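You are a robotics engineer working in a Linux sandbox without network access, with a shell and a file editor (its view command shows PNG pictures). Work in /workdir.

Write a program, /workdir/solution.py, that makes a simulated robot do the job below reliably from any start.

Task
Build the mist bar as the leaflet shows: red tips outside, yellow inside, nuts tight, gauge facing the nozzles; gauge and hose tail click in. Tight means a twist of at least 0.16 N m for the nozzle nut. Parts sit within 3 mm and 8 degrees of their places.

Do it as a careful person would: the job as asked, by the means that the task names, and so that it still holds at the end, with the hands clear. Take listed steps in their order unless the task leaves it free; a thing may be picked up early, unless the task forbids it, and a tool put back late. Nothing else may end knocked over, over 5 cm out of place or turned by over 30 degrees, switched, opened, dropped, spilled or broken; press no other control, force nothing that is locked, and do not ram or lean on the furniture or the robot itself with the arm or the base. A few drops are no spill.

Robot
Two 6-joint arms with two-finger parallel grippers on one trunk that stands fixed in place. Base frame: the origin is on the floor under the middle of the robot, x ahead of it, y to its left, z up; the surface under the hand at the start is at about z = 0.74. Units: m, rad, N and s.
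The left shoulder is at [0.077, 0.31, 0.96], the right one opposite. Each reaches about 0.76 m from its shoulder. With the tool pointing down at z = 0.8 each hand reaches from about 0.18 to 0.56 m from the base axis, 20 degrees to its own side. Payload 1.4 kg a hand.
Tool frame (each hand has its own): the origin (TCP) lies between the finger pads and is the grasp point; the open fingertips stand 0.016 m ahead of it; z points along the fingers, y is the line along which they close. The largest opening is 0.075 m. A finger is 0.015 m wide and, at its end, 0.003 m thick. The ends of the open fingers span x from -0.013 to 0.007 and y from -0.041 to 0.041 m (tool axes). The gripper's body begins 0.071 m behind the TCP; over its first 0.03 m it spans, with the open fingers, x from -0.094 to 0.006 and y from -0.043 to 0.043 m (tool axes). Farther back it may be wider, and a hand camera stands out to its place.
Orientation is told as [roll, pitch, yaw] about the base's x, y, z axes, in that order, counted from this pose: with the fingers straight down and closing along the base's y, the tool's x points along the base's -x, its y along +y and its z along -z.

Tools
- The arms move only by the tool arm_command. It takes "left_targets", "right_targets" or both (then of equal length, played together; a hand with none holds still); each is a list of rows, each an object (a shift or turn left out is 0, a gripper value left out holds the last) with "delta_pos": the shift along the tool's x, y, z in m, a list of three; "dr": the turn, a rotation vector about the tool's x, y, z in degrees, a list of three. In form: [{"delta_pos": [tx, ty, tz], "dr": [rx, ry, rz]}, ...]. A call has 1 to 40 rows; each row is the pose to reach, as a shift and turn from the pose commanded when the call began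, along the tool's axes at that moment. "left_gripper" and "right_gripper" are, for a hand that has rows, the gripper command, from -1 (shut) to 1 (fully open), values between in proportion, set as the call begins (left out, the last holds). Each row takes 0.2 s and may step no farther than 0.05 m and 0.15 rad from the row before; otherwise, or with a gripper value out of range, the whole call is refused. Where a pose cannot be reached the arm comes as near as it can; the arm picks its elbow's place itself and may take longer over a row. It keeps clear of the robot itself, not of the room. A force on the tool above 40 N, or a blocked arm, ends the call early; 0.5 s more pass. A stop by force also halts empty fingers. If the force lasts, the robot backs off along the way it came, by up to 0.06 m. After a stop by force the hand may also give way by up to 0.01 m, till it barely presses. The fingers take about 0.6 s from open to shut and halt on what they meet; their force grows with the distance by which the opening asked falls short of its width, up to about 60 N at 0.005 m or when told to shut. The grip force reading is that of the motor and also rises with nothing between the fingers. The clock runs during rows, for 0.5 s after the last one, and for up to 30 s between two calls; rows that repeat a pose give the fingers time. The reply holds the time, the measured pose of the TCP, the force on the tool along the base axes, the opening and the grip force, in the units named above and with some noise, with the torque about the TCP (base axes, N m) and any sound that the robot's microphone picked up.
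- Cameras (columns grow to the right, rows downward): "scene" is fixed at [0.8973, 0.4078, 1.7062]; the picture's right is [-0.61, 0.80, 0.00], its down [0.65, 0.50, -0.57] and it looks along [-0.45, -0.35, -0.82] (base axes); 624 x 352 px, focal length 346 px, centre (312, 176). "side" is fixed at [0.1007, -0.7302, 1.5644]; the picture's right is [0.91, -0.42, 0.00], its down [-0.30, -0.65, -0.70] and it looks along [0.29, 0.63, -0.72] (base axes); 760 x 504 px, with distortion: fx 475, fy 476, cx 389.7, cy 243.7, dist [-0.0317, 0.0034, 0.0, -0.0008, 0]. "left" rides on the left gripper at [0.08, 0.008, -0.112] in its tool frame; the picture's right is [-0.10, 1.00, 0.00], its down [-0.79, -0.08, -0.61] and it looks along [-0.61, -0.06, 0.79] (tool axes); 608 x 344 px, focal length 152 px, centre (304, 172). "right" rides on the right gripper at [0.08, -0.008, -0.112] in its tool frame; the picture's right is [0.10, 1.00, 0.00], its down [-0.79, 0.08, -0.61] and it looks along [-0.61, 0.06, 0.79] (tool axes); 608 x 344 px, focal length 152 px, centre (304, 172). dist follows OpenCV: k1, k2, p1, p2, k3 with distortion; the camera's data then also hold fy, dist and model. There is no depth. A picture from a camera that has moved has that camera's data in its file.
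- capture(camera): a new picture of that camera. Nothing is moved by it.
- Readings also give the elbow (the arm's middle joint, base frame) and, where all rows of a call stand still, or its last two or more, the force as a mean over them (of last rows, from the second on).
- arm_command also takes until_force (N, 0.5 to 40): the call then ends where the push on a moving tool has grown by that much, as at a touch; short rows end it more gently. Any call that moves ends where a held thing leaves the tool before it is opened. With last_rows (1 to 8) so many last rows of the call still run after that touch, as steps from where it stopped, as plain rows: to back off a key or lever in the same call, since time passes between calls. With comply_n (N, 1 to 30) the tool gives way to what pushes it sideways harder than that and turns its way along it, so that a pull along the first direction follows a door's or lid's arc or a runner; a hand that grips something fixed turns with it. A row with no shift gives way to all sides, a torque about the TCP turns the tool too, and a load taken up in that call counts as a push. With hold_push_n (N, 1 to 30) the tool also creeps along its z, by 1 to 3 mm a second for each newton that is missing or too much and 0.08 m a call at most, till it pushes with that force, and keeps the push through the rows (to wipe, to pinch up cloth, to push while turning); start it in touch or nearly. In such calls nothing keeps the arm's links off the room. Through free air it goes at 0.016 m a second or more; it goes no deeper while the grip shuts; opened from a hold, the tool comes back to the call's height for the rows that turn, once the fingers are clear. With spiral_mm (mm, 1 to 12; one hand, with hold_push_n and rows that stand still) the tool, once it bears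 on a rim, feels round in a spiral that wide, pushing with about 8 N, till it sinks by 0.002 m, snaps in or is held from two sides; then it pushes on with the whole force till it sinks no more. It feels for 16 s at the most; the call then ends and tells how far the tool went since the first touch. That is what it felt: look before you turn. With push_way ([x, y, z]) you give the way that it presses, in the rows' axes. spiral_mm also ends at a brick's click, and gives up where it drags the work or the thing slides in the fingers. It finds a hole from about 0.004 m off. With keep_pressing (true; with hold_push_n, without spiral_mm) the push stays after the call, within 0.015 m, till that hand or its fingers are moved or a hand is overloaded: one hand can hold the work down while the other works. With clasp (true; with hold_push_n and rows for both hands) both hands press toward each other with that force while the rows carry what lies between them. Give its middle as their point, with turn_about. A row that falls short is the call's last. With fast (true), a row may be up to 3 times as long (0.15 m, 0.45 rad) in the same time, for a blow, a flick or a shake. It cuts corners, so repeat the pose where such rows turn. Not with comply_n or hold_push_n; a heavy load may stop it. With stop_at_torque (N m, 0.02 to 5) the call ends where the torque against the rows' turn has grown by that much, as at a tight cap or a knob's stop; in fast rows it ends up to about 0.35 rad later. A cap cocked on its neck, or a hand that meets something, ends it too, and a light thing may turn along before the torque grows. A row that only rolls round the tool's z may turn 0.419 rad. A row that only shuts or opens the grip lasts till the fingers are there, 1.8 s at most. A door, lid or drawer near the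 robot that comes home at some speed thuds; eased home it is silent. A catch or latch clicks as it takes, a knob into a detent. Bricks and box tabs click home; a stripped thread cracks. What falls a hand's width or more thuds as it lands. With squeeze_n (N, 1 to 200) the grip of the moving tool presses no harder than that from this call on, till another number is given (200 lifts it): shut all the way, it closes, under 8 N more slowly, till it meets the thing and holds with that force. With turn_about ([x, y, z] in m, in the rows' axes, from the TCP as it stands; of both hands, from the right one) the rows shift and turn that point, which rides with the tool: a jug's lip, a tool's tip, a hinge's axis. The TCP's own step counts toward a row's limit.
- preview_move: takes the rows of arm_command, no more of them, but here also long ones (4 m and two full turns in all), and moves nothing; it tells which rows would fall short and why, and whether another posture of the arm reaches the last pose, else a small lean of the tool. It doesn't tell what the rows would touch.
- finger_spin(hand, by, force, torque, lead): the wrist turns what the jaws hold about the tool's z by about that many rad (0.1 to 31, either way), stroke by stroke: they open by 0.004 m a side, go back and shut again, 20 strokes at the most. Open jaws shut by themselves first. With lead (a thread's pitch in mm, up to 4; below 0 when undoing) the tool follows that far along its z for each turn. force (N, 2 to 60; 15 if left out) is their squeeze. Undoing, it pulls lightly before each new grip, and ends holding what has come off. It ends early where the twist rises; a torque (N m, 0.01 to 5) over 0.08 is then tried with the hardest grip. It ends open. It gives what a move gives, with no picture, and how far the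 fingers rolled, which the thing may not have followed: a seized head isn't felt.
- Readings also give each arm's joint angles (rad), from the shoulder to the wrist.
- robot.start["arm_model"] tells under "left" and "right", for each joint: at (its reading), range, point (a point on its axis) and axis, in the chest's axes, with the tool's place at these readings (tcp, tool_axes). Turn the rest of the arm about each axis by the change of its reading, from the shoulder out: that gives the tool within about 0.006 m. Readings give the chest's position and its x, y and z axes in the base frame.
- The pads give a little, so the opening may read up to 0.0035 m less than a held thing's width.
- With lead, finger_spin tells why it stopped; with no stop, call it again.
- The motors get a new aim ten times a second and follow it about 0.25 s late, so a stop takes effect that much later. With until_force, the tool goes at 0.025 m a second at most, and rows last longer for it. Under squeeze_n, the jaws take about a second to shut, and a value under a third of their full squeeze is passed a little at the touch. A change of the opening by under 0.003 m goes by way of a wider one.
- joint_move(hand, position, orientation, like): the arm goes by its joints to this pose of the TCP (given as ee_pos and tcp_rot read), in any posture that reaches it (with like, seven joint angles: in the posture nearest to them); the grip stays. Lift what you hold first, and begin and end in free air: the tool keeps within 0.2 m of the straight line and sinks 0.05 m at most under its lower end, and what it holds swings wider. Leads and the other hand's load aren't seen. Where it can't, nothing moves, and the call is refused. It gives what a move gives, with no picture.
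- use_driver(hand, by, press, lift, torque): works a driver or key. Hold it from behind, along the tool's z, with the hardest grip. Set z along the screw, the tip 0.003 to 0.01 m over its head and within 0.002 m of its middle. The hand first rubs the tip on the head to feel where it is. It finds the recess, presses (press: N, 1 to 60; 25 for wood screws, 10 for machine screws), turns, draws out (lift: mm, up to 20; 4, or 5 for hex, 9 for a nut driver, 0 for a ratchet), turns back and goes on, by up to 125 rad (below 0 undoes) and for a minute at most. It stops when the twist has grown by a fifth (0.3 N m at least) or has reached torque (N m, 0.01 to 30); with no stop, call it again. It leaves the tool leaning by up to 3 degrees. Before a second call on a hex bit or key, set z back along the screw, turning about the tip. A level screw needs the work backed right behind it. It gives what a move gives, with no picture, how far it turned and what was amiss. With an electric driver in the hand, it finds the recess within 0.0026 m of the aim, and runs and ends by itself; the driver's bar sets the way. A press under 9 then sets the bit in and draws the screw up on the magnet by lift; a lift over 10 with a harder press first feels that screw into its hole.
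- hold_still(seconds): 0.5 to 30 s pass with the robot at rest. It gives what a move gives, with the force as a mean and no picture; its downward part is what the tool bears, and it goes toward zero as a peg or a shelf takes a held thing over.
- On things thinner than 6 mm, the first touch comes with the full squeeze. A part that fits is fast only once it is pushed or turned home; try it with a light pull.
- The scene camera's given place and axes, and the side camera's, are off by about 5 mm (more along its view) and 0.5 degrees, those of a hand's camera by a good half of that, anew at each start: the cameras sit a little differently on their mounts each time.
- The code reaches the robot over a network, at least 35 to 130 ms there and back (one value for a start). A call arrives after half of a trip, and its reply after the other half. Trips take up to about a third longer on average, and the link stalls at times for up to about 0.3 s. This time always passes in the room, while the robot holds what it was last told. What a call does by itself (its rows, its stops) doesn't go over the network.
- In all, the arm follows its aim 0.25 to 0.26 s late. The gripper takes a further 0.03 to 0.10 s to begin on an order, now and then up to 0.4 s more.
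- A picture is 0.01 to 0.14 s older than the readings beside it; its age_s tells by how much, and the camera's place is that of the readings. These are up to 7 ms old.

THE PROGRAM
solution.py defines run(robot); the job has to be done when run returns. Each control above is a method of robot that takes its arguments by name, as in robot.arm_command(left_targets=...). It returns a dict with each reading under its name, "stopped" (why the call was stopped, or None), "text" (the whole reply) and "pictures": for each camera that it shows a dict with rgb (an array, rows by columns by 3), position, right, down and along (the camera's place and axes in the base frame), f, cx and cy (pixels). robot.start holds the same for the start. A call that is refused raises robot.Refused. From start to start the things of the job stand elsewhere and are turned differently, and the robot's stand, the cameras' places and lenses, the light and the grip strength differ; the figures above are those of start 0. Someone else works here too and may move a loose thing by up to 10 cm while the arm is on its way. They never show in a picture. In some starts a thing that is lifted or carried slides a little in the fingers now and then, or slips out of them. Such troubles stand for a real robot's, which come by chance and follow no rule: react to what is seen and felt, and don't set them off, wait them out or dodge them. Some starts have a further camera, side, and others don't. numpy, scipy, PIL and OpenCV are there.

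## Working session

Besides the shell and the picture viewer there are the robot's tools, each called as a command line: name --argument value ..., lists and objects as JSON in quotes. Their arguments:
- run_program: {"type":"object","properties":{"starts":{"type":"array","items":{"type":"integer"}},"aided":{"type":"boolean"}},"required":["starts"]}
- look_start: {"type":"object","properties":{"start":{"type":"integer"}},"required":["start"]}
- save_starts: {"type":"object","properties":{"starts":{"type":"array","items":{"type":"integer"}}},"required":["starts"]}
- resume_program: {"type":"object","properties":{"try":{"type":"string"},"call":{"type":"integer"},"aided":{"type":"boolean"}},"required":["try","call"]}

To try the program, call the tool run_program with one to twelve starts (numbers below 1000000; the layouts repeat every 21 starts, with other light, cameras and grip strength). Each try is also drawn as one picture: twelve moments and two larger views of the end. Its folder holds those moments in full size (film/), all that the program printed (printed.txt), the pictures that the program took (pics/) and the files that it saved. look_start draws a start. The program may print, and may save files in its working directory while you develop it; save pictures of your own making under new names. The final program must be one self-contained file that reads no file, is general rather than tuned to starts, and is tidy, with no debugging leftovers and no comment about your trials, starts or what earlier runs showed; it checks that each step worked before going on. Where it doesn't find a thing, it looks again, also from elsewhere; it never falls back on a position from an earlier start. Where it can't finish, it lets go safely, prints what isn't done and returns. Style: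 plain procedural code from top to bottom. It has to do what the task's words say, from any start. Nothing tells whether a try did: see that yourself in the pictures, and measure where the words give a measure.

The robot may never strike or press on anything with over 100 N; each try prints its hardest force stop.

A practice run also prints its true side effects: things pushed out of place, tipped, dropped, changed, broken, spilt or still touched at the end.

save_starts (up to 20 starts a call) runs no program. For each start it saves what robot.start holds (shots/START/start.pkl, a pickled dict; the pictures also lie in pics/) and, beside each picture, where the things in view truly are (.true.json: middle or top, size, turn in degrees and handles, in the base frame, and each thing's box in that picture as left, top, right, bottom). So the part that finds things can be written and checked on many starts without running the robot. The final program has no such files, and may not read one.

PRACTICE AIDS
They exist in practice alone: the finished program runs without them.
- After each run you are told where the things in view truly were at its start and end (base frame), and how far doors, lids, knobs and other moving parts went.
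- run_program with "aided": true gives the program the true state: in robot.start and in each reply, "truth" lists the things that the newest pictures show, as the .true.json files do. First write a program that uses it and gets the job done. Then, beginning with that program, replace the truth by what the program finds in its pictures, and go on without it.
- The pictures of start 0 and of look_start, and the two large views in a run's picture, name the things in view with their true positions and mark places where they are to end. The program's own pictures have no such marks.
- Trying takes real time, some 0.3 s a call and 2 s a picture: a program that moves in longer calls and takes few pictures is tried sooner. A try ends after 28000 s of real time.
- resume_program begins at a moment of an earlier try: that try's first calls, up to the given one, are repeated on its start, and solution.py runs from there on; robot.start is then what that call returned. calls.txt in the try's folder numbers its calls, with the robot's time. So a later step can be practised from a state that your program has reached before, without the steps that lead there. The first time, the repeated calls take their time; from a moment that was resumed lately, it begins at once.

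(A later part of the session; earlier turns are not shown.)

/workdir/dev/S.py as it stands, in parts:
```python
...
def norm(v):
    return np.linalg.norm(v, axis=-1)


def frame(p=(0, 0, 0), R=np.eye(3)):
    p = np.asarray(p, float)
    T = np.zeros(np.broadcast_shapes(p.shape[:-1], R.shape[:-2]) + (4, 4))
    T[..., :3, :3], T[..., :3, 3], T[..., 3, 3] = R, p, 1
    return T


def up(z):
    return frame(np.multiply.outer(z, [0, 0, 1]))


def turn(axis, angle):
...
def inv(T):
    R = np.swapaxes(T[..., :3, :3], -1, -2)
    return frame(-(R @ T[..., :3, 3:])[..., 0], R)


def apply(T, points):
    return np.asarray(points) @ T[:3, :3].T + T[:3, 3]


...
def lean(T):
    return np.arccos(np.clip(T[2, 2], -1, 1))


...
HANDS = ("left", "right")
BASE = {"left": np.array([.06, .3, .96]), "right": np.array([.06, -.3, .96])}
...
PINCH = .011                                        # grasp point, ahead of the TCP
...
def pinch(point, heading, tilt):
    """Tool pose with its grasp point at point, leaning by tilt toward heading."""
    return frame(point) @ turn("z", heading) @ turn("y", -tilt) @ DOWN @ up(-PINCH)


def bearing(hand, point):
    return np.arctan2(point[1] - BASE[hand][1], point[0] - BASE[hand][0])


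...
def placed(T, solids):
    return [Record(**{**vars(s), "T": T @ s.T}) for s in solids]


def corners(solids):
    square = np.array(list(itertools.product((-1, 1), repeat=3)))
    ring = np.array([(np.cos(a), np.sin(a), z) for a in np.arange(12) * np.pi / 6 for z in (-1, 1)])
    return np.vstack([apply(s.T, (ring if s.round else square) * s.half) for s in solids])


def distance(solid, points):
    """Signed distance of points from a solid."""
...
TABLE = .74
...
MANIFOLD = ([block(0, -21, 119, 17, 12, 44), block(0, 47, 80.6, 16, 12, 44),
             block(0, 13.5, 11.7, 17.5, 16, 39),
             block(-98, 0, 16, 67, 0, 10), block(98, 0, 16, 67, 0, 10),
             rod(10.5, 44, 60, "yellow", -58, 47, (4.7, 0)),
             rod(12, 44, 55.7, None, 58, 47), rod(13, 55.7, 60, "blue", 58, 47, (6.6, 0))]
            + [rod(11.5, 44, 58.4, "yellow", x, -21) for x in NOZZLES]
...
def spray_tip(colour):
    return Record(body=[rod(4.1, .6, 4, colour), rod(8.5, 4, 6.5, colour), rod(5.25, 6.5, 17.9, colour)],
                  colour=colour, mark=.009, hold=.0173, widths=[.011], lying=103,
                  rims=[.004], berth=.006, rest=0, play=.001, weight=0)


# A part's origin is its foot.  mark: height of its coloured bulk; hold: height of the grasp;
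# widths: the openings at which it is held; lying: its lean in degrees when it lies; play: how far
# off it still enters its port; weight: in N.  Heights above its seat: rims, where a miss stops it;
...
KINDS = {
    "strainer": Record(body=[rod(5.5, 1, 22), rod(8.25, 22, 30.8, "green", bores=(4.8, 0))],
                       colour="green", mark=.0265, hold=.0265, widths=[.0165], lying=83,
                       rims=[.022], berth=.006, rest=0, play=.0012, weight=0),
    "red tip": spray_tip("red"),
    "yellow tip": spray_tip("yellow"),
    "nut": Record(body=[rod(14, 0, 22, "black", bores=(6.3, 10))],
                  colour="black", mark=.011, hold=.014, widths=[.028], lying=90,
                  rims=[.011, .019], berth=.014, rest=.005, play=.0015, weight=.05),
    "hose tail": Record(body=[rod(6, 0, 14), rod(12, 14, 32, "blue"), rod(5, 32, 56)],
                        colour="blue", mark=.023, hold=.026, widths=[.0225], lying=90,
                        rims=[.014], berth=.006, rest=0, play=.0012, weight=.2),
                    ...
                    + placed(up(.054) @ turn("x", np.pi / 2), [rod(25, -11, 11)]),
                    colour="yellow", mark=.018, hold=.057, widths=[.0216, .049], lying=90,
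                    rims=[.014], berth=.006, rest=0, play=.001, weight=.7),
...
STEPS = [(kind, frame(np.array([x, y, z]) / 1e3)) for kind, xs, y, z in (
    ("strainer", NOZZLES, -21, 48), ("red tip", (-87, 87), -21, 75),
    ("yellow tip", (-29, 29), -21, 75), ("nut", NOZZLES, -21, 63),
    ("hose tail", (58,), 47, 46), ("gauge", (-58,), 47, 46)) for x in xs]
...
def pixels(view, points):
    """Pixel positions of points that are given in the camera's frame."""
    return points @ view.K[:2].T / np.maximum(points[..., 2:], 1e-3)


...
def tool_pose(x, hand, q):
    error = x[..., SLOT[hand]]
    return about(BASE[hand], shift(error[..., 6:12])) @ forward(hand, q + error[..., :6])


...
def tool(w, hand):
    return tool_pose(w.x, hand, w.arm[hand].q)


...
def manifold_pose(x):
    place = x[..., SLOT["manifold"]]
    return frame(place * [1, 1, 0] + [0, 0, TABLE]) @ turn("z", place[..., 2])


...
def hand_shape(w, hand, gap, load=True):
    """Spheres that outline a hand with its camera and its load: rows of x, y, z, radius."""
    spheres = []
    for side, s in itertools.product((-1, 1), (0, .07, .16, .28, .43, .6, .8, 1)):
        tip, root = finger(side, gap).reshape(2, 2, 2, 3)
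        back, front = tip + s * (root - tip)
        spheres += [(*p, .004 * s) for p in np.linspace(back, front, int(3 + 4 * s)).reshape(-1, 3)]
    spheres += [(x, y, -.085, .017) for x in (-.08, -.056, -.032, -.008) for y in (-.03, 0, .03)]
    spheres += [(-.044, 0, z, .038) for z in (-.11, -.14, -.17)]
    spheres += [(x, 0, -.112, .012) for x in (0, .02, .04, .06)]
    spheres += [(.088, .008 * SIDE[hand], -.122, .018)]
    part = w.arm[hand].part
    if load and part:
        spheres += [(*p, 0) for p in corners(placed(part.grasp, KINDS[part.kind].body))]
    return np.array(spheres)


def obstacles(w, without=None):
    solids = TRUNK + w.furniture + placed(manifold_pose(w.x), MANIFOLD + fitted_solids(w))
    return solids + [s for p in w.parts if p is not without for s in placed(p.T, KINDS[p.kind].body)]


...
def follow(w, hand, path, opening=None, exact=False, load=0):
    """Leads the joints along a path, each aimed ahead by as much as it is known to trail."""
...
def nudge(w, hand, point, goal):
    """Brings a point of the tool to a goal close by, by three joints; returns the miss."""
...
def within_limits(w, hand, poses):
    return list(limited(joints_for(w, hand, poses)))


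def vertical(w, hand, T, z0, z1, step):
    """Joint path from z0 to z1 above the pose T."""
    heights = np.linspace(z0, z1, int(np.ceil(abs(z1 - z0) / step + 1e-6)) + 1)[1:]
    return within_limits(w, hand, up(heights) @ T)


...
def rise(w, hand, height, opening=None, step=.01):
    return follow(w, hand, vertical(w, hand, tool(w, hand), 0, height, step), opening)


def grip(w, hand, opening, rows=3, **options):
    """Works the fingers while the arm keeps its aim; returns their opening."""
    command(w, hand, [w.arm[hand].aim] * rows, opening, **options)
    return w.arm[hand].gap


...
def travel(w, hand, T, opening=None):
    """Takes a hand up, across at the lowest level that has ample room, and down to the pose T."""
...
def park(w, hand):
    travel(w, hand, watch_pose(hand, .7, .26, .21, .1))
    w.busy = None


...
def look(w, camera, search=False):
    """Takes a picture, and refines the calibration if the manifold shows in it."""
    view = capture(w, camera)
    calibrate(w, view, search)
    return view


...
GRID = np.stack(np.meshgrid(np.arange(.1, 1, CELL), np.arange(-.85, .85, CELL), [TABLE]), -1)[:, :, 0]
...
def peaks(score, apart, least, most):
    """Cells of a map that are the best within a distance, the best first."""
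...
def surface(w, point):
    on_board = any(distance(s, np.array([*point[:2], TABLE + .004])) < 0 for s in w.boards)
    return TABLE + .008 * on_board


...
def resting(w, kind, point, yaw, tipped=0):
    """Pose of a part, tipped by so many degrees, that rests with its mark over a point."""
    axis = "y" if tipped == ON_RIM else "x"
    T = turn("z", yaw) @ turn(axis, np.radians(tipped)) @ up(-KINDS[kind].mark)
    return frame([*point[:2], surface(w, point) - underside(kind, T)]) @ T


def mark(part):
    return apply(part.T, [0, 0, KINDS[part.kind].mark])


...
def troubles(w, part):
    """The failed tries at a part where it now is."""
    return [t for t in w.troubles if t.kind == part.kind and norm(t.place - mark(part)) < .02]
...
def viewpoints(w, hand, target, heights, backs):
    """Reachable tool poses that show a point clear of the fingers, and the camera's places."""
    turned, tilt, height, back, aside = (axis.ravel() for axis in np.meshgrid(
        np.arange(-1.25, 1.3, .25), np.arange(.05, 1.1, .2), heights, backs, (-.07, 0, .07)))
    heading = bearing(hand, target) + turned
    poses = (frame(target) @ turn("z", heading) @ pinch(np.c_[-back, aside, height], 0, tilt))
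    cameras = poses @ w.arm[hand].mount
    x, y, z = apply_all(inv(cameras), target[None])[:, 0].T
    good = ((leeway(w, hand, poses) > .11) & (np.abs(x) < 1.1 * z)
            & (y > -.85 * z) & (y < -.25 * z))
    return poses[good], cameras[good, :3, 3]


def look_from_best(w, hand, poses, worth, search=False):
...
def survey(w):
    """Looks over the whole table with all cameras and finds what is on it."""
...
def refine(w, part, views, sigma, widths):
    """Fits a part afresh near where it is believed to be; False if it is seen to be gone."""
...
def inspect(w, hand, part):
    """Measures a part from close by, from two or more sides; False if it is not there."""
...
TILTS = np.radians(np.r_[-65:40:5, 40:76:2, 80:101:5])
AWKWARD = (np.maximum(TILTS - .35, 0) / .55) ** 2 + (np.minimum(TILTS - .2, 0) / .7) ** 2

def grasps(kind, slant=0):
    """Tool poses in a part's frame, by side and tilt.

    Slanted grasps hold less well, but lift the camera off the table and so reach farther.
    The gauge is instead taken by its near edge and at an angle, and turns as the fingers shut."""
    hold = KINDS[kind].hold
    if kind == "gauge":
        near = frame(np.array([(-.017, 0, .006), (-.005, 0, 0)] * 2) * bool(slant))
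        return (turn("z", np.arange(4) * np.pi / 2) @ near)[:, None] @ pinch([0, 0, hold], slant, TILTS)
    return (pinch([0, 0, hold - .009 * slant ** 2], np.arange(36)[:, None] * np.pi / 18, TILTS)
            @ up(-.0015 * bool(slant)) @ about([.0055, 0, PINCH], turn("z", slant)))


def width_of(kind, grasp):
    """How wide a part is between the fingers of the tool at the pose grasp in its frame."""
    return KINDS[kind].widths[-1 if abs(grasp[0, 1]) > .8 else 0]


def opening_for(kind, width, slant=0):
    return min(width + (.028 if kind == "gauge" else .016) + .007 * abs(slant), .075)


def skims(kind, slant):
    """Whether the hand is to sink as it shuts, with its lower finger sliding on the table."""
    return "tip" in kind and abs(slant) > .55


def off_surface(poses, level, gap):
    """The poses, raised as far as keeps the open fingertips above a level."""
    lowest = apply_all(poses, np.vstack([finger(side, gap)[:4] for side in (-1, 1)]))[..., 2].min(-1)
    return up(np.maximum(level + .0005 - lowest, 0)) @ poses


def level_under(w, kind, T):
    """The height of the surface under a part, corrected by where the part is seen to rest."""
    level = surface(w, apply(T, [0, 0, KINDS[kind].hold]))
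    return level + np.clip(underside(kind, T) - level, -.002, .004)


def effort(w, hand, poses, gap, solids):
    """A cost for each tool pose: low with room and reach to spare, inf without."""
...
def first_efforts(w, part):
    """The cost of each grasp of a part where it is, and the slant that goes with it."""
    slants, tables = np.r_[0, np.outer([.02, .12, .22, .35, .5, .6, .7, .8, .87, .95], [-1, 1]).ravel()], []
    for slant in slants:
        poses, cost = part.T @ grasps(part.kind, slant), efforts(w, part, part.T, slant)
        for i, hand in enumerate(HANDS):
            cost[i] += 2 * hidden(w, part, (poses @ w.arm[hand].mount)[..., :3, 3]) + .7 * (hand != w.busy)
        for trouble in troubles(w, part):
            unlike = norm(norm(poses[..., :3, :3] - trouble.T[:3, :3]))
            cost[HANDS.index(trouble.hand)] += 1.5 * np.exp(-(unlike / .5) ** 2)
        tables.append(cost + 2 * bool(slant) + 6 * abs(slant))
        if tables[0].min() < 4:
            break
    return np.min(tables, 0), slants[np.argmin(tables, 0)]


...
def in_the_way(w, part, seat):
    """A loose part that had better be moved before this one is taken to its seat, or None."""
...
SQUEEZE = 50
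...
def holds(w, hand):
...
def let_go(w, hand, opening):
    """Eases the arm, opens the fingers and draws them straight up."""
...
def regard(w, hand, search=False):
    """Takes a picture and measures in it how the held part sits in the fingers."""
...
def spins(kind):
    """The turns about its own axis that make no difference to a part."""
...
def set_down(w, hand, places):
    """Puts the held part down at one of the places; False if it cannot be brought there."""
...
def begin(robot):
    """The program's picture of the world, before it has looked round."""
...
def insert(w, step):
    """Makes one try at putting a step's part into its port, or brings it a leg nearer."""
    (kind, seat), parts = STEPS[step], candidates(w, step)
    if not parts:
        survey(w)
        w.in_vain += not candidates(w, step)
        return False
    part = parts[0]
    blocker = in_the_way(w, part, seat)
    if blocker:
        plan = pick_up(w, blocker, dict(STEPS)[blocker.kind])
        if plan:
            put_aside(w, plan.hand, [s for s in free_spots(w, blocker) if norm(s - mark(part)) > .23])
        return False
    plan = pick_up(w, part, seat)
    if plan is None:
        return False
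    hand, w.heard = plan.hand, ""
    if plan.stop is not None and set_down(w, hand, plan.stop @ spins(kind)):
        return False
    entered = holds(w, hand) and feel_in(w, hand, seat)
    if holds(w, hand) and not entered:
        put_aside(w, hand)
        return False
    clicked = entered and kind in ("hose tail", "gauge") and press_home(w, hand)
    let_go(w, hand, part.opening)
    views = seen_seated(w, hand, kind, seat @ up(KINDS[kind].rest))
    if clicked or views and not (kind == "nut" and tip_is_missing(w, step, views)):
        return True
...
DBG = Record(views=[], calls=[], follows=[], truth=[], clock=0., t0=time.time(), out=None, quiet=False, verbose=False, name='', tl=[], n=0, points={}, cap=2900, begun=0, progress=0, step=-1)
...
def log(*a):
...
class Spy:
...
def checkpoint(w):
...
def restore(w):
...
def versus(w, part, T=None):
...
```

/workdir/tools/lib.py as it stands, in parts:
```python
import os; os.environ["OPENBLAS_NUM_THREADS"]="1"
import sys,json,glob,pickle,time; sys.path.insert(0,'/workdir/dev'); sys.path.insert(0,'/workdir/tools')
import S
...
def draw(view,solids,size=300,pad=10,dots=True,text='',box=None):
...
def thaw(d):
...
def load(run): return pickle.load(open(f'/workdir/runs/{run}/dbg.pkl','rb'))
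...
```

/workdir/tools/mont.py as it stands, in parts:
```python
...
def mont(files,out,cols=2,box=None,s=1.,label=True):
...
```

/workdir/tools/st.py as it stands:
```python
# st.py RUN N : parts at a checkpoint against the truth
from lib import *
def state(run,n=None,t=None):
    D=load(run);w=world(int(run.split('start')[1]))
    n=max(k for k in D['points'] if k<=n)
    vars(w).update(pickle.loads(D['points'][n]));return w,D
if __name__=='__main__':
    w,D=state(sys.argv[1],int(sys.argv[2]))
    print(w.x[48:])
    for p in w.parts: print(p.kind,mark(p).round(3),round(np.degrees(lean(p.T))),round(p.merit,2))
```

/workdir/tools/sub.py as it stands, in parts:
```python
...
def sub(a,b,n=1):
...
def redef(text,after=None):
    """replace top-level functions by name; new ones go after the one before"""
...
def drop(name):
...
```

```bash
cd /workdir; for r in 8 29 50 71 16 37 20 83; do echo == $r; tools/g 025_start$r 150 1000 "route|gap|skim|take|!" | awk '/route/{r=$0;next} /take/{t=$0;next} /gap/{ if (r !~ /slant 0.0 /) {print r; print t; print $0}; next} {print}' | sed 's/ cost [0-9.]* [0-9.]*//; s/ yaw.*//; s/route //' | head -${N:-14}; done
```

```text
== 8
 514 gauge left tilt 68 slant 0.6 
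 532 take 3 [0.1 -0.2 0.4] err [7.1 1.5 4.9] tilt 0
 538 gap 0.0 0.2 [16.9 0. 64.2] 
 552 strainer left tilt 66 slant 0.7 
 577 take 4 [0.3 0.7 1.7] err [3.8 3.3 6.1] tilt 0
 582 gap 0.0 23.1 [-1.8 -4. 21.4] 
== 29
 390 red tip left tilt 56 slant -0.35 
 406 take 3 [0.5 -0.3 -0.1] err [3.7 -0.5 2.7] tilt 0
 410 gap 0.0115 4.0 [0.8 1.3 22.2] 
 454 ! left None {'heard': 'thud'} [3.1, -0.4, -1.7]
 434 gauge left tilt 68 slant 0.6 
 451 take 3 [1. -0.4 1.4] err [7.3 -1.7 4.7] tilt 0
 457 gap 0.0 0.0 [17.3 0.7 64.7] 
 472 strainer left tilt 66 slant 0.8 
 487 take 2 [0. -0.5 0.8] err [4.2 0.1 4.5] tilt 0
 493 gap 0.0177 5.9 [-2.2 -3.7 20.9] 
== 50
 426 red tip left tilt 56 slant -0.35 
 460 take 4 [-1.1 -0.3 -2.7] err [4.3 -1.8 2.3] tilt 0
 464 gap 0.0004 0.0 [2. 1.7 24.2] 
 566 strainer left tilt 66 slant 0.8 
 581 take 2 [-0.7 -0.3 -1.] err [5.1 -1.4 3.3] tilt 0
 586 gap 0.0179 6.0 [0. -3.4 24.9] 
 624 gauge left tilt 68 slant 0.6 
 634 take 2 [0.2 0.5 1.2] err [7.1 -3.8 3.3] tilt 0
 640 gap 0.0 8.5 [17.8 -0.5 61.6] 
== 71
 401 red tip left tilt 56 slant -0.12 
 416 take 3 [-0.2 -0.4 0.2] err [3.3 0.7 3.9] tilt 0
 421 gap 0.0108 21.0 [-4.7 1.3 14.] 
 458 gauge left tilt 70 slant 0.6 
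 469 take 2 [-0.1 0.3 0.6] err [5.2 -1.5 4.4] tilt 0
 475 gap 0.0 38.9 [17.1 0.4 62.1] 
 490 strainer left tilt 66 slant 0.7 
 500 take 1 [0. -0.1 -0.8] err [3.1 1.4 4.7] tilt 0
 506 gap 0.0 25.9 [-1.4 -3.5 21.8] 
== 16
 332 skim 0.027 [-3.0717 2.5365 10.6979] 44
 333 skim 0.022 [-3.1842 2.9537 11.7987] 45
 315 yellow tip left tilt 58 slant 0.6 
 330 take 2 [0.1 0.3 -0.5] err [5.4 -1.7 2.9] tilt 0
 337 gap 0.0 39.0 [-1.1 -2. 18.2] 
 421 skim 0.027 [2.9265 4.8178 2.4715] 60
 422 skim 0.022 [3.2732 2.6782 2.8203] 61
 397 yellow tip left tilt 74 slant 0.95 
 419 take 3 [0.8 -0.1 1.1] err [-6.3 0.5 2.4] tilt 103
 426 gap 0.0004 0.2 [-0. 0.6 8.2] 
 466 skim 0.027 [-0.0346 5.034 12.335] 67
 468 skim 0.022 [-1.1944 5.56 9.6749] 68
 447 yellow tip left tilt -40 slant 0.95 VIA [0.344 0.138 0.74] 0
 465 take 2 [0.5 -0.3 0.3] err [4.5 -0.6 0.5] tilt 103
== 37
 356 skim 0.027 [0.2896 2.0114 16.8424] 47
 357 skim 0.022 [-1.0827 2.4224 10.1905] 48
 325 yellow tip left tilt 56 slant 0.6 
 353 take 5 [0.4 0.1 0.5] err [2.4 0.9 3.4] tilt 0
 361 gap 0.018 5.9 [-0. -2.6 14.1] ASKEW
== 20
 290 skim 0.027 [-2.9635 1.1186 15.1395] 38
 292 skim 0.022 [-2.2162 1.397 14.2394] 39
 272 yellow tip left tilt 62 slant 0.95 
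 289 take 2 [0.1 0.1 0.] err [3.5 -0.5 4.5] tilt 0
 296 gap 0.0 5.1 [-0.4 -4.5 13.9] 
 441 yellow tip left tilt 40 slant 0.35 
 454 take 2 [0.3 0.3 0.4] err [1. 2.2 5.1] tilt 42
 459 gap 0.0115 3.8 [1.7 2.1 16.9] 
== 83
 278 skim 0.027 [-2.7086 1.8001 15.5582] 37
 280 skim 0.022 [-1.5609 1.9972 14.9484] 38
 262 yellow tip left tilt 64 slant 0.87 
 277 take 2 [-0. -0.6 0.3] err [2.4 -0.3 3.1] tilt 0
 284 gap 0.0 0.1 [1.6 -2.8 20.2] 
 316 skim 0.027 [-3.4349 1.8956 14.3837] 44
 318 skim 0.022 [-2.1483 2.2664 13.3109] 45
 297 yellow tip left tilt 64 slant 0.87 
 314 take 2 [-0.2 -0.3 0.3] err [2.5 -0.6 3.3] tilt 0
 322 gap 0.0 0.0 [1.9 -2.9 22.9] 
```

```bash
cd /workdir; cat > tools/fv.py <<'E'
# fv.py RUN:index ... : crops round the pinch point, by view index or t<clock>
from lib import *
R=int(os.environ.get('R',42));size=int(os.environ.get('SIZE',300));ims=[];cache={}
for a in sys.argv[1:]:
    run,i=a.split(':');run=run.replace('/','_start');D=cache.setdefault(run,cache.get(run) or load(run));V=D['views']
    i=int(np.argmin([abs(v['clock']-float(i[1:])) for v in V])) if i[0]=='t' else int(i)
    d=V[i];v=thaw(d);T=tool_pose(v.x,v.camera,v.q);u=pixels(v,apply(inv(v.pose)@T,[0,0,PINCH])).astype(int)
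    box=(max(0,u[0]-R),max(0,u[1]-R),min(608,u[0]+R),min(344,u[1]+R))
    ims.append(draw(v,MANIFOLD[:1],size,dots=False,text='%s %d %d'%(run[-3:],i,d['clock']),box=box))
if os.path.exists('v/a.png'): os.remove('v/a.png')
mont(ims,'v/a.png',int(os.environ.get('COLS',4)))
E
R=55 python tools/fv.py 025/8:t532 025/29:t451 025/71:t469 025/8:t577 025/16:43 025/16:44 025/16:45 025/71:t500 025/83:36 025/83:37 025/83:38 025/50:t460
```

```text
(no output)
```

View /workdir/v/a.png

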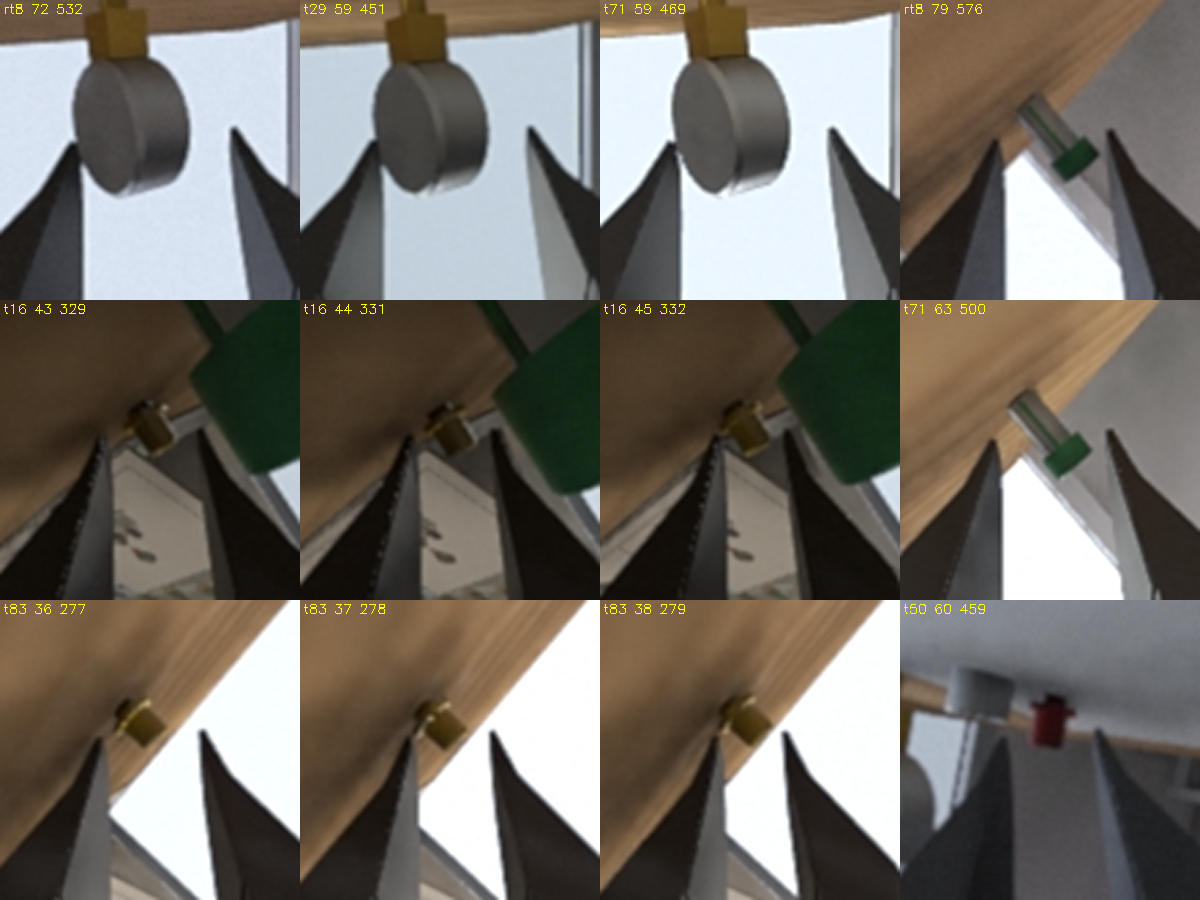

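```bash
cd /workdir; cp -r src /tmp/src_025; cat > /tmp/e.py <<'E'
import sys; sys.path.insert(0,'/workdir/tools')
from sub import *
drop('skims')
redef('''
def grasps(kind, slant=0):
    """Tool poses in a part's frame, by side and tilt.

    Slanted grasps hold less well, but lift the camera off the table and so reach farther.
    For that the gauge is instead taken by its near edge, or across the corners of its rim."""
    if kind == "gauge" and slant:
        edge = pinch([-.014, 0, .056], slant / 2, TILTS)
        across = pinch([0, 0, .055], .4 * np.sign(slant) + slant / 2, TILTS) @ up(.008 * abs(slant))
        return turn("z", np.arange(4)[:, None] * np.pi / 2) @ np.array([edge, across] * 2)
    sides = np.linspace(0, 2 * np.pi, 4 if kind == "gauge" else 36, endpoint=False)
    return (pinch([0, 0, KINDS[kind].hold], sides[:, None], TILTS)
            @ up(-.0015 * bool(slant)) @ turn("z", slant))


def width_of(kind, grasp):
    """How wide a part is between the fingers of the tool at the pose grasp in its frame."""
    x, y = np.abs(grasp[:2, 1])
    return .049 * x + .0216 * y if kind == "gauge" and x > .7 else KINDS[kind].width


def opening_for(kind, width):
    return min(width + (.028 if kind == "gauge" else .016), .075)


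def efforts(w, part, T, slant=0):
    """The cost of each grasp of a part at the pose T, by hand, side and tilt."""
    options, solids = grasps(part.kind, slant), obstacles(w, part)
    gaps = np.round([opening_for(part.kind, width_of(part.kind, side[0])) for side in options], 3)
    poses, cost = T @ options, np.full((2,) + options.shape[:2], np.inf)
    for (i, hand), gap in itertools.product(enumerate(HANDS), set(gaps)):
        lifted = off_surface(poses, level_under(w, part.kind, T), gap)
        lift, askew = (lifted - poses)[..., 2, 3], poses[..., 2, 1] ** 2
        some = (lift < .008) & (askew < .25) & (gaps == gap)[:, None]
        cost[i, some] = (400 * lift + 20 * askew)[some] + effort(w, hand, lifted[some], gap, solids)
    return cost


def route(w, part, last):
    """The first leg of the easiest way to a goal: a hand, its grasp, and a stopover if any.

    last is the cost of each grasp at the goal."""
    first, slants = first_efforts(w, part)
    if not np.isfinite(first).any():
        return None
    stops, tables = [part.T, None], [first, np.broadcast_to(last, first.shape)]
    gauge, yaws = part.kind == "gauge", np.arange(12) * np.pi / 6
    standing = [(yaw, 0) for yaw in (yaws if gauge else [0])]
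    toll = 7 if gauge else 4
    for ways, enough in (([], toll + 2), (standing, 2 * toll + 7),
                         ([(yaw, KINDS[part.kind].lying) for yaw in yaws], np.inf)):
        for spot, way in itertools.product(free_spots(w, part) if ways else [], ways):
            stops.append(resting(w, part.kind, spot, *way))
            tables.append(efforts(w, part, stops[-1]) + toll / 2)
        costs = np.array([t if gauge else t.min(1, keepdims=True) for t in tables])
        legs = np.array([(c + costs).min((1, 2, 3)) for c in costs])
        rest = np.where(np.arange(len(stops)) == 1, 0, np.inf)
        for _ in range(3):
            rest[2:] = (legs + rest).min(1)[2:]
        if (legs[0] + rest).min() < first.min() + enough:
            stop = np.argmin(legs[0] + rest)
            best = np.unravel_index(np.argmin(first + costs[stop]), first.shape)
            log("   route", part.kind, HANDS[best[0]], "tilt", round(np.degrees(TILTS[best[2]])), "cost %.1f %.1f" % (first[best], (legs[0] + rest).min()), "slant", slants[best], "" if stop == 1 else "VIA %s %d" % (stops[stop][:3, 3].round(3), np.degrees(lean(stops[stop]))))  #D
            return Record(hand=HANDS[best[0]], grasp=grasps(part.kind, slants[best])[best[1:]],
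                          stop=stops[stop], shaky=gauge and slants[best] != 0)
    return None


def in_fingers(kind, grasp):
    """Where a part comes to sit when the fingers shut on it: centred, and square to them."""
    askew = np.angle(complex(*grasp[1, :2]) ** 4) / 4
    if kind == "gauge" and abs(askew) < .3:
        grasp = grasp @ turn("z", askew)
    hold, square = KINDS[kind].hold, grasp[:3, :2] @ grasp[1, :2]
    turned = Rotation.align_vectors([[0, 1, 0]], [square / norm(square)])[0].as_matrix()
    return frame(apply(grasp, [0, 0, hold]) * [1, 0, 1], turned @ grasp[:3, :3]) @ up(-hold)


def close_on(w, hand, part, width):
    """Shuts the fingers softly, and squeezes only if the part then sits well between them."""
    arm = w.arm[hand]
    grip(w, hand, width + .004, 4, squeeze_n=6)
    for _ in range(4):
        before = arm.gap
        if not width + .001 < grip(w, hand, 0, 4) < before - .001:
            break
    log("   gap", arm.gap, round(width, 4), (apply(inv(part.T) @ tool(w, hand), [0, 0, PINCH]) * 1e3).round(1))  #D
    held = in_fingers(part.kind, inv(tool(w, hand)) @ part.T)
    arm.part, part.grasp, part.taken = part, held, held
    if abs(arm.gap - width) > .004:
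        return False
    if width < .02 and len(troubles(w, part)) < 2:
        regard(w, hand)
        if norm(((part.grasp - held) @ up(KINDS[part.kind].hold))[:3, 3]) > .003:
            return False
    return abs(grip(w, hand, 0, 4, squeeze_n=SQUEEZE) - width) < .0025


def approach(w, hand, part, pose, opening=None):
    """Brings the tool down to a pose in a part's frame, by sight; False if it gets not there."""
    arm, gap, nudges = w.arm[hand], opening or w.arm[hand].gap, 0
    goal = off_surface(part.T @ pose, level_under(w, part.kind, part.T), gap)
    shape = hand_shape(w, hand, gap)
    lowest = apply(goal, shape[shape[:, 2] > 0, :3])[:, 2].min()
    top = corners(placed(part.T, KINDS[part.kind].body))[:, 2].max()
    travel(w, hand, up(max(top + .008 - lowest, 0)) @ goal, opening)
    view = look(w, hand)
    there = refine(w, part, part.views + [view], .004, (3, 1.8, 1))
    for attempt in range(6):
        there = there and not arm.adrift and refine(w, part, [view], .001, (2.5, 1.5, .8))
        goal = off_surface(part.T @ pose, level_under(w, part.kind, part.T), gap)
        miss = ((goal - tool(w, hand)) @ up(PINCH))[:3, 3]
        log("   take", attempt, (miss * 1e3).round(1), versus(w, part))  #D
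        if not there or norm(miss) < .001 + .0008 * nudges or attempt == 5:
            break
        if norm(miss) < .007:
            nudge(w, hand, [0, 0, PINCH], apply(goal, [0, 0, PINCH]))
            nudges += 1
        else:
            follow(w, hand, vertical(w, hand, goal, -miss[2], .001, .004), exact=True)
        view = look(w, hand)
    return there and norm(miss) < .004


def take(w, hand, part, grasp):
    """Grips a part and lifts it; False if that fails."""
    width = width_of(part.kind, grasp)
    part.opening = opening_for(part.kind, width)
    if approach(w, hand, part, grasp, part.opening) and close_on(w, hand, part, width):
        w.parts = [p for p in w.parts if p is not part]
    else:
        w.arm[hand].part = None
        grip(w, hand, part.opening)
    rise(w, hand, .025, step=.007)
    return holds(w, hand)


def pick_up(w, part, last=0):
    """Inspects a part, plans its way to a goal and lifts it; returns the plan, or None."""
    seen_by, there = [], True
    while there:
        plan = route(w, part, last)
        hand = plan.hand if plan else min(HANDS, key=lambda h: stretch(h, part))
        if seen_by[-1:] == [hand] or len(seen_by) > 2:
            break
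        seen_by.append(hand)
        there = inspect(w, hand, part)
    if there and plan and take(w, hand, part, plan.grasp):
        if plan.shaky:
            put_aside(w, hand)
        elif plan.stop is None or not set_down(w, hand, plan.stop @ spins(part.kind)):
            return hand
        return None
    log("   NOT TAKEN" if there else "   GONE", part.kind, mark(part), plan is None)  #D
    w.troubles.append(Record(kind=part.kind, place=mark(part), hand=hand,
                             T=part.T @ plan.grasp if there and plan else part.T))
    if there and not plan and part.kind != "gauge" and too_far(hand, part):
        draw_near(w, hand, part)
    elif not there or len(troubles(w, part)) % 3 == 0:
        survey(w)
    return None


def stretch(hand, part):
    return norm((mark(part) - BASE[hand])[:2])


def too_far(hand, part):
    return stretch(hand, part) > (.69 if part.upright else .64)


def best_drag(w, hand, part):
    """A tool pose that has the held gauge's foot behind a part, and the way to drag it."""
    arm, here, best = w.arm[hand], mark(part), (np.inf, None, None)
    heading, tilt, roll = (axis.ravel() for axis in np.meshgrid(
        np.arange(-.9, 1, .15), np.radians(np.arange(50, 84, 2)), np.arange(-.8, .9, .2)))
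    poses = pinch([0, 0, 0], bearing(hand, here) + heading, tilt) @ turn("z", roll)
    held, body = poses @ arm.part.grasp, corners(placed(part.T, KINDS[part.kind].body))
    poses, axes = frame(-held[:, :3, 3]) @ poses, held[:, :3, 2]
    solids = [s for s in obstacles(w, part) if corners([s])[:, 2].max() > surface(w, here) + .002]
    for aside in (0, -.35, .35, -.7, .7):
        way = -turn("z", bearing(hand, here) + aside)[:3, 0]
        foot = np.r_[here[:2], level_under(w, part.kind, part.T)] + way * ((body - here) @ way - .011).min()
        starts = frame(foot) @ up(.001 + .0045 * norm(axes[:, :2])) @ poses
        room = min(distance(s, here + np.outer([.015, .03], way)).min() for s in solids)
        cost = (sum(effort(w, hand, frame(way * d) @ starts, arm.gap, obstacles(w, part)) for d in (0, DRAG))
                + (axes @ way / .12) ** 2 + 3 * norm(axes[:, :2]) ** 2 + 4 * abs(aside) + 9 * (room < .012))
        if cost.min() < best[0]:
            best = cost.min(), starts[cost.argmin()], way
            log("   drag", aside, round(cost.min(), 1), np.array([heading, tilt, roll, axes @ way])[:, cost.argmin()].round(2))  #D
    return best[1:]


def draw_near(w, hand, part):
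    """Slides a part that is beyond the fingers' reach nearer, with the foot of the gauge."""
    flat = np.full((2, 4, len(TILTS)), np.inf)
    flat[HANDS.index(hand)] = ((TILTS - 1.14) / .05) ** 2
    for _ in range(5):
        gauges = [p for p in w.parts if p.kind == "gauge"]
        if gauges and not holds(w, hand) and pick_up(w, gauges[0], flat) not in (None, hand):
            put_aside(w, w.busy)
    for _ in range(6):
        if not (holds(w, hand) and inspect(w, hand, part) and too_far(hand, part)):
            break
        regard(w, hand)
        start, way = best_drag(w, hand, part)
        if start is None:
            break
        if approach(w, hand, part, inv(part.T) @ start):
            steps = np.r_[np.linspace(0, DRAG, 21)[1:], DRAG - .003]
            follow(w, hand, within_limits(w, hand, frame(np.outer(steps, way)) @ tool(w, hand)))
            log("   dragged", look(w, hand).index, versus(w, part))  #D
            part.T = frame(way * DRAG / 2) @ part.T
        rise(w, hand, .035, step=.005)
    if w.arm[hand].part:
        put_aside(w, hand, mark(part))


def put_aside(w, hand, shun=(9, 9, 9)):
    """Frees a hand: what it holds goes to an open place away from shun, standing if it can."""
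    part = w.arm[hand].part
    ways = list(itertools.product(np.arange(8) * np.pi / 4, (0, KINDS[part.kind].lying)))
    for apart in (.23, .1, 0):
        places = [resting(w, part.kind, spot, *way) @ spins(part.kind)[::3] for way in ways
                  for spot in free_spots(w, part) if norm(spot - shun) > apart]
        if holds(w, hand) and places and set_down(w, hand, np.vstack(places)):
            return
    log("   LOST", part.kind, w.arm[hand].gap)  #D
    let_go(w, hand, part.opening)


def free_spots(w, part):
    """Open places on the table or a board that are handy for one arm or for both."""
    room, points = w.table, GRID + [0, 0, .012]
    for solid in obstacles(w, part):
        if any(np.allclose(solid.T, board.T) for board in w.boards):
            edge = (np.abs(apply(inv(solid.T), points)) - solid.half)[..., :2].max(-1)
            room = np.minimum(room, 2 * np.abs(edge))
        else:
            low = solid.T[2, 3] < TABLE + .015 and not solid.colour
            room = np.minimum(room, distance(solid, points) * (1.6 if low else 1))
    room = np.where(room > .045, np.minimum(room, .08), -np.inf) - .03 * norm(GRID - mark(part))
    left, right = (norm((GRID - BASE[hand])[..., :2]) for hand in HANDS)
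    return [GRID[cell] for reach, count in ((left, 2), (right, 2), (np.maximum(left, right), 4),
                                            (np.minimum(left, right) - .2, 2))
            for cell in peaks(room - .3 * np.abs(reach - .4), .07, -1, count)]
''')
sub("for spot in free_spots(w, part) if norm(spot - shun) > apart]","for spot in spots if norm(spot - shun) > apart]")
sub('''    part = w.arm[hand].part
    ways = list(itertools.product(np.arange(8)''','''    part, spots = w.arm[hand].part, free_spots(w, w.arm[hand].part)
    ways = list(itertools.product(np.arange(8)''')
sub("np.r_[0, np.outer([.02, .12, .22, .35, .5, .6, .7, .8, .87, .95], [-1, 1]).ravel()], []","np.array([0, -.02, .02, -.12, .12, -.22, .22, -.35, .35]), []")
sub("widths=[.011]","width=.011");sub("widths=[.0165]","width=.0165");sub("widths=[.028]","width=.028");sub("widths=[.0225]","width=.0225");sub("widths=[.0216, .049]","width=.0216")
sub("# widths: the openings at which","# width: the opening at which")
sub('''        plan = pick_up(w, blocker, dict(STEPS)[blocker.kind])
        if plan:
            put_aside(w, plan.hand, [s for s in free_spots(w, blocker) if norm(s - mark(part)) > .23])
        return False
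    plan = pick_up(w, part, seat)
    if plan is None:
        return False
    hand, w.heard = plan.hand, ""
    if plan.stop is not None and set_down(w, hand, plan.stop @ spins(kind)):
        return False
''','''        if hand := pick_up(w, blocker):
            put_aside(w, hand, mark(part))
        return False
    hand = pick_up(w, part, efforts(w, part, manifold_pose(w.x) @ seat) + AWKWARD)
    if hand is None:
        return False
    w.heard = ""
''')
sub('''"""Inspects a part, plans its way to a goal and lifts it; returns the plan, or None."""''','''"""Lifts a part and returns the hand; None if that fails or it had to go to a stopover."""''')
sub('''            & (y > -.85 * z) & (y < -.25 * z))
''','''            & (y > -.85 * z) & (y < -.25 * z))
    if w.arm[hand].part:
        good &= np.abs(x) > .3 * z
''')
E
python /tmp/e.py; cat > dev/m_far.py <<'E'

def job(robot):
    robot = Spy(robot); w = begin(robot); restore(w); DBG.cap = 1200
    for hand in HANDS: park(w, hand)
    survey(w); checkpoint(w); log('STEP call', DBG.n)
    reach = lambda p: min(norm((mark(p) - BASE[h])[:2]) for h in HANDS)
    for _ in range(9):
        far = sorted([p for p in w.parts if reach(p) > .712 and len(troubles(w, p)) < 2], key=lambda p: list(KINDS).index(p.kind))
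        if not far: break
        DBG.progress = DBG.clock
        part = far[0]; log('STEP', part.kind, reach(part), 'call', DBG.n); checkpoint(w)
        if hand := pick_up(w, in_the_way(w, part, dict(STEPS)[part.kind]) or part): put_aside(w, hand, mark(part))
run.__defaults__ = (job,)
E
python tools/build.py dev/m_far.py; cat > tools/u4.py <<'E'
from st import *
for run in sys.argv[1:]:
    D=load(run);w,D=state(run,sorted(D['points'])[0]);print(run)
    for p in sorted(w.parts,key=lambda p:list(KINDS).index(p.kind)):
        if min(stretch(h,p) for h in HANDS)>.7:
            t=time.time();r=route(w,p,0);print('       ',p.kind,round(stretch('left',p),3),r and width_of(p.kind,r.grasp),round(time.time()-t,1))
            g=[p for p in w.parts if p.kind=='gauge'][0]
            if not r and p is not g:
                flat = np.full((2, 4, len(TILTS)), np.inf);flat[0] = ((TILTS - 1.14) / .05) ** 2
                route(w,g,flat);a=w.arm['left'];a.part=g;a.gap=.0216;g.grasp=inv(pinch([0,0,.057],0,1.14));w.parts=[q for q in w.parts if q is not g]
                t=time.time();best_drag(w,'left',p);print('       t',round(time.time()-t,1));w.parts.append(g);a.part=None
            w.parts=[q for q in w.parts if q is not p]
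E
python tools/u4.py 025_start8 025_start29 025_start20 025_start83 025_start16 025_start33
```

```text
025_start8
        strainer 0.746 None 0.3
   0    route gauge left tilt 68 cost 4.5 5.4 slant -0.02 Traceback (most recent call last):
  File "/workdir/tools/u4.py", line 11, in <module>
    t=time.time();best_drag(w,'left',p);print('       t',round(time.time()-t,1));w.parts.append(g);a.part=None
                  ~~~~~~~~~^^^^^^^^^^^^
  File "/workdir/dev/S.py", line 1864, in best_drag
    cost = (sum(effort(w, hand, frame(way * d) @ starts, arm.gap, obstacles(w, part)) for d in (0, DRAG))
                                                                                                   ^^^^
NameError: name 'DRAG' is not defined
```

```bash
cd /workdir; wc -l src/*; cat src/a_base.py
```

```text
  150 src/a_base.py
   99 src/b_shapes.py
  177 src/c_see.py
  174 src/d_calib.py
  313 src/e_move.py
  217 src/f_survey.py
  302 src/g_plan.py
  353 src/h_hand.py
  183 src/y_run.py
   90 src/z_debug.py
 2058 total
"""Builds the mist bar: strainers, red and yellow tips, nuts, hose tail, gauge.

The manifold serves as the calibration target for both arms and all cameras.
Every loose part is found by its colour, measured from close by, carried (by way
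of a free spot on the table if it must be turned or handed over) and felt into
its port.  Poses are 4 x 4 matrices; units are m, rad and N, shapes are in mm.
"""
import functools
import itertools
from types import SimpleNamespace as Record

import cv2
import numpy as np
from scipy.spatial.transform import Rotation


# ---------------------------------------------------------------- geometry

def norm(v):
    return np.linalg.norm(v, axis=-1)


def frame(p=(0, 0, 0), R=np.eye(3)):
    p = np.asarray(p, float)
    T = np.zeros(np.broadcast_shapes(p.shape[:-1], R.shape[:-2]) + (4, 4))
    T[..., :3, :3], T[..., :3, 3], T[..., 3, 3] = R, p, 1
    return T


def up(z):
    return frame(np.multiply.outer(z, [0, 0, 1]))


def turn(axis, angle):
    i, j = {"x": (1, 2), "y": (2, 0), "z": (0, 1)}[axis]
    T = np.zeros(np.shape(angle) + (4, 4)) + np.eye(4)
    T[..., i, i] = T[..., j, j] = np.cos(angle)
    T[..., j, i] = np.sin(angle)
    T[..., i, j] = -T[..., j, i]
    return T


def inv(T):
    R = np.swapaxes(T[..., :3, :3], -1, -2)
    return frame(-(R @ T[..., :3, 3:])[..., 0], R)


def apply(T, points):
    return np.asarray(points) @ T[:3, :3].T + T[:3, 3]


def apply_all(poses, points):
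    return points @ np.swapaxes(poses[..., :3, :3], -1, -2) + poses[..., None, :3, 3]


def shift(d):
    """Pose from a translation and a rotation vector."""
    return frame(d[..., :3], Rotation.from_rotvec(d[..., 3:]).as_matrix())


def unshift(T):
    return np.concatenate([T[..., :3, 3], Rotation.from_matrix(T[..., :3, :3]).as_rotvec()], -1)


def about(point, T):
    """The turn T, carried out about a point."""
    return frame(point) @ T @ frame(-np.asarray(point))


def lean(T):
    return np.arccos(np.clip(T[2, 2], -1, 1))


def spread(*sigmas):
    return np.diag(np.hstack(sigmas) ** 2)


def doubt_at(T, *sigmas):
    """Covariance of a body's pose, given along and about the axes of a frame T within it."""
    A = np.kron(np.eye(2), T[:3, :3])
    A[:3, 3:] = np.cross(T[:3, 3], T[:3, :3].T).T
    return A @ spread(*sigmas) @ A.T


# ---------------------------------------------------------------- the arms

HANDS = ("left", "right")
BASE = {"left": np.array([.06, .3, .96]), "right": np.array([.06, -.3, .96])}
UPPER, FORE, CRANK = .264, np.hypot(.245, .06), np.arctan2(.06, .245)
FLANGE = turn("y", np.pi / 2) @ frame([.044, 0, .1664])
LOW = np.array([-2.583, -1.535, CRANK + .2, -1.535, -1.535, -2.059])
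HIGH = np.array([2.583, 2.059, 3.054, 1.535, 1.535, 2.059])
STIFFNESS = np.array([80, 80, 80, 10, 10, 10.])
FRICTION = np.array([4, 14, 13, 12, 8, 6]) / 1e3    # how far a joint's reading trails its command
PLAY = np.array([5, 0, 0, 0, 0, 0]) / 1e3           # how far a link may lie below its reading
DOWN = np.diag([-1., 1, -1, 1])
PINCH = .011                                        # grasp point, ahead of the TCP


def forward(hand, q):
    return (frame(BASE[hand]) @ turn("z", q[..., 0]) @ frame([.02, 0, 0]) @ turn("y", q[..., 1])
            @ up(UPPER) @ turn("y", q[..., 2] - np.pi / 2) @ frame([.245, 0, .06])
            @ turn("y", q[..., 3]) @ frame([.074, 0, 0]) @ turn("z", -q[..., 4])
            @ turn("x", q[..., 5]) @ FLANGE)


def inverse(hand, T):
    """Joint angles for tool poses; beyond reach the elbow comes out under its limit."""
    wrist = T @ inv(FLANGE)
    p = wrist[..., :3, 3] - BASE[hand]
    swing = np.arctan2(p[..., 1], p[..., 0])
    M = turn("z", -swing) @ wrist
    pitch = np.arctan2(-M[..., 2, 0], M[..., 0, 0])
    r = norm(p[..., :2]) - .02 - .074 * np.cos(pitch)
    z = p[..., 2] + .074 * np.sin(pitch)
    c = (r * r + z * z - UPPER ** 2 - FORE ** 2) / (2 * UPPER * FORE)
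    bend = np.arccos(np.clip(c, -1, 1))
    shoulder = np.arctan2(r, z) - np.arctan2(FORE * np.sin(bend), UPPER + FORE * np.cos(bend))
    return np.stack([swing, shoulder, bend + CRANK, pitch - shoulder - bend - CRANK + np.pi / 2,
                     -np.arcsin(np.clip(M[..., 1, 0], -1, 1)),
                     np.arctan2(-M[..., 1, 2], M[..., 1, 1])], -1)


def limited(q):
    """Joint angles kept in range; an elbow that must bend more leaves the hand's direction alone."""
    extra = np.maximum(LOW[2] - q[..., 2:3], 0)
    return np.clip(q + extra * [0, -.489, 1, -.511, 0, 0], LOW, HIGH)


def jacobian(hand, q):
    """Motion of the tool, in its own axes, for each joint."""
    return unshift(inv(forward(hand, q)) @ forward(hand, q + 1e-6 * np.eye(6))).T * 1e6


def pinch(point, heading, tilt):
    """Tool pose with its grasp point at point, leaning by tilt toward heading."""
    return frame(point) @ turn("z", heading) @ turn("y", -tilt) @ DOWN @ up(-PINCH)


def bearing(hand, point):
    return np.arctan2(point[1] - BASE[hand][1], point[0] - BASE[hand][0])


def finger(side, gap):
    """Corners of a finger in the tool frame."""
    return np.array([(x, side * (gap / 2 + y), z)
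                     for back, thick, z in ((-.004, .003, .016), (-.094, .03, -.071))
                     for x in (back, .007) for y in (0, thick)])
```

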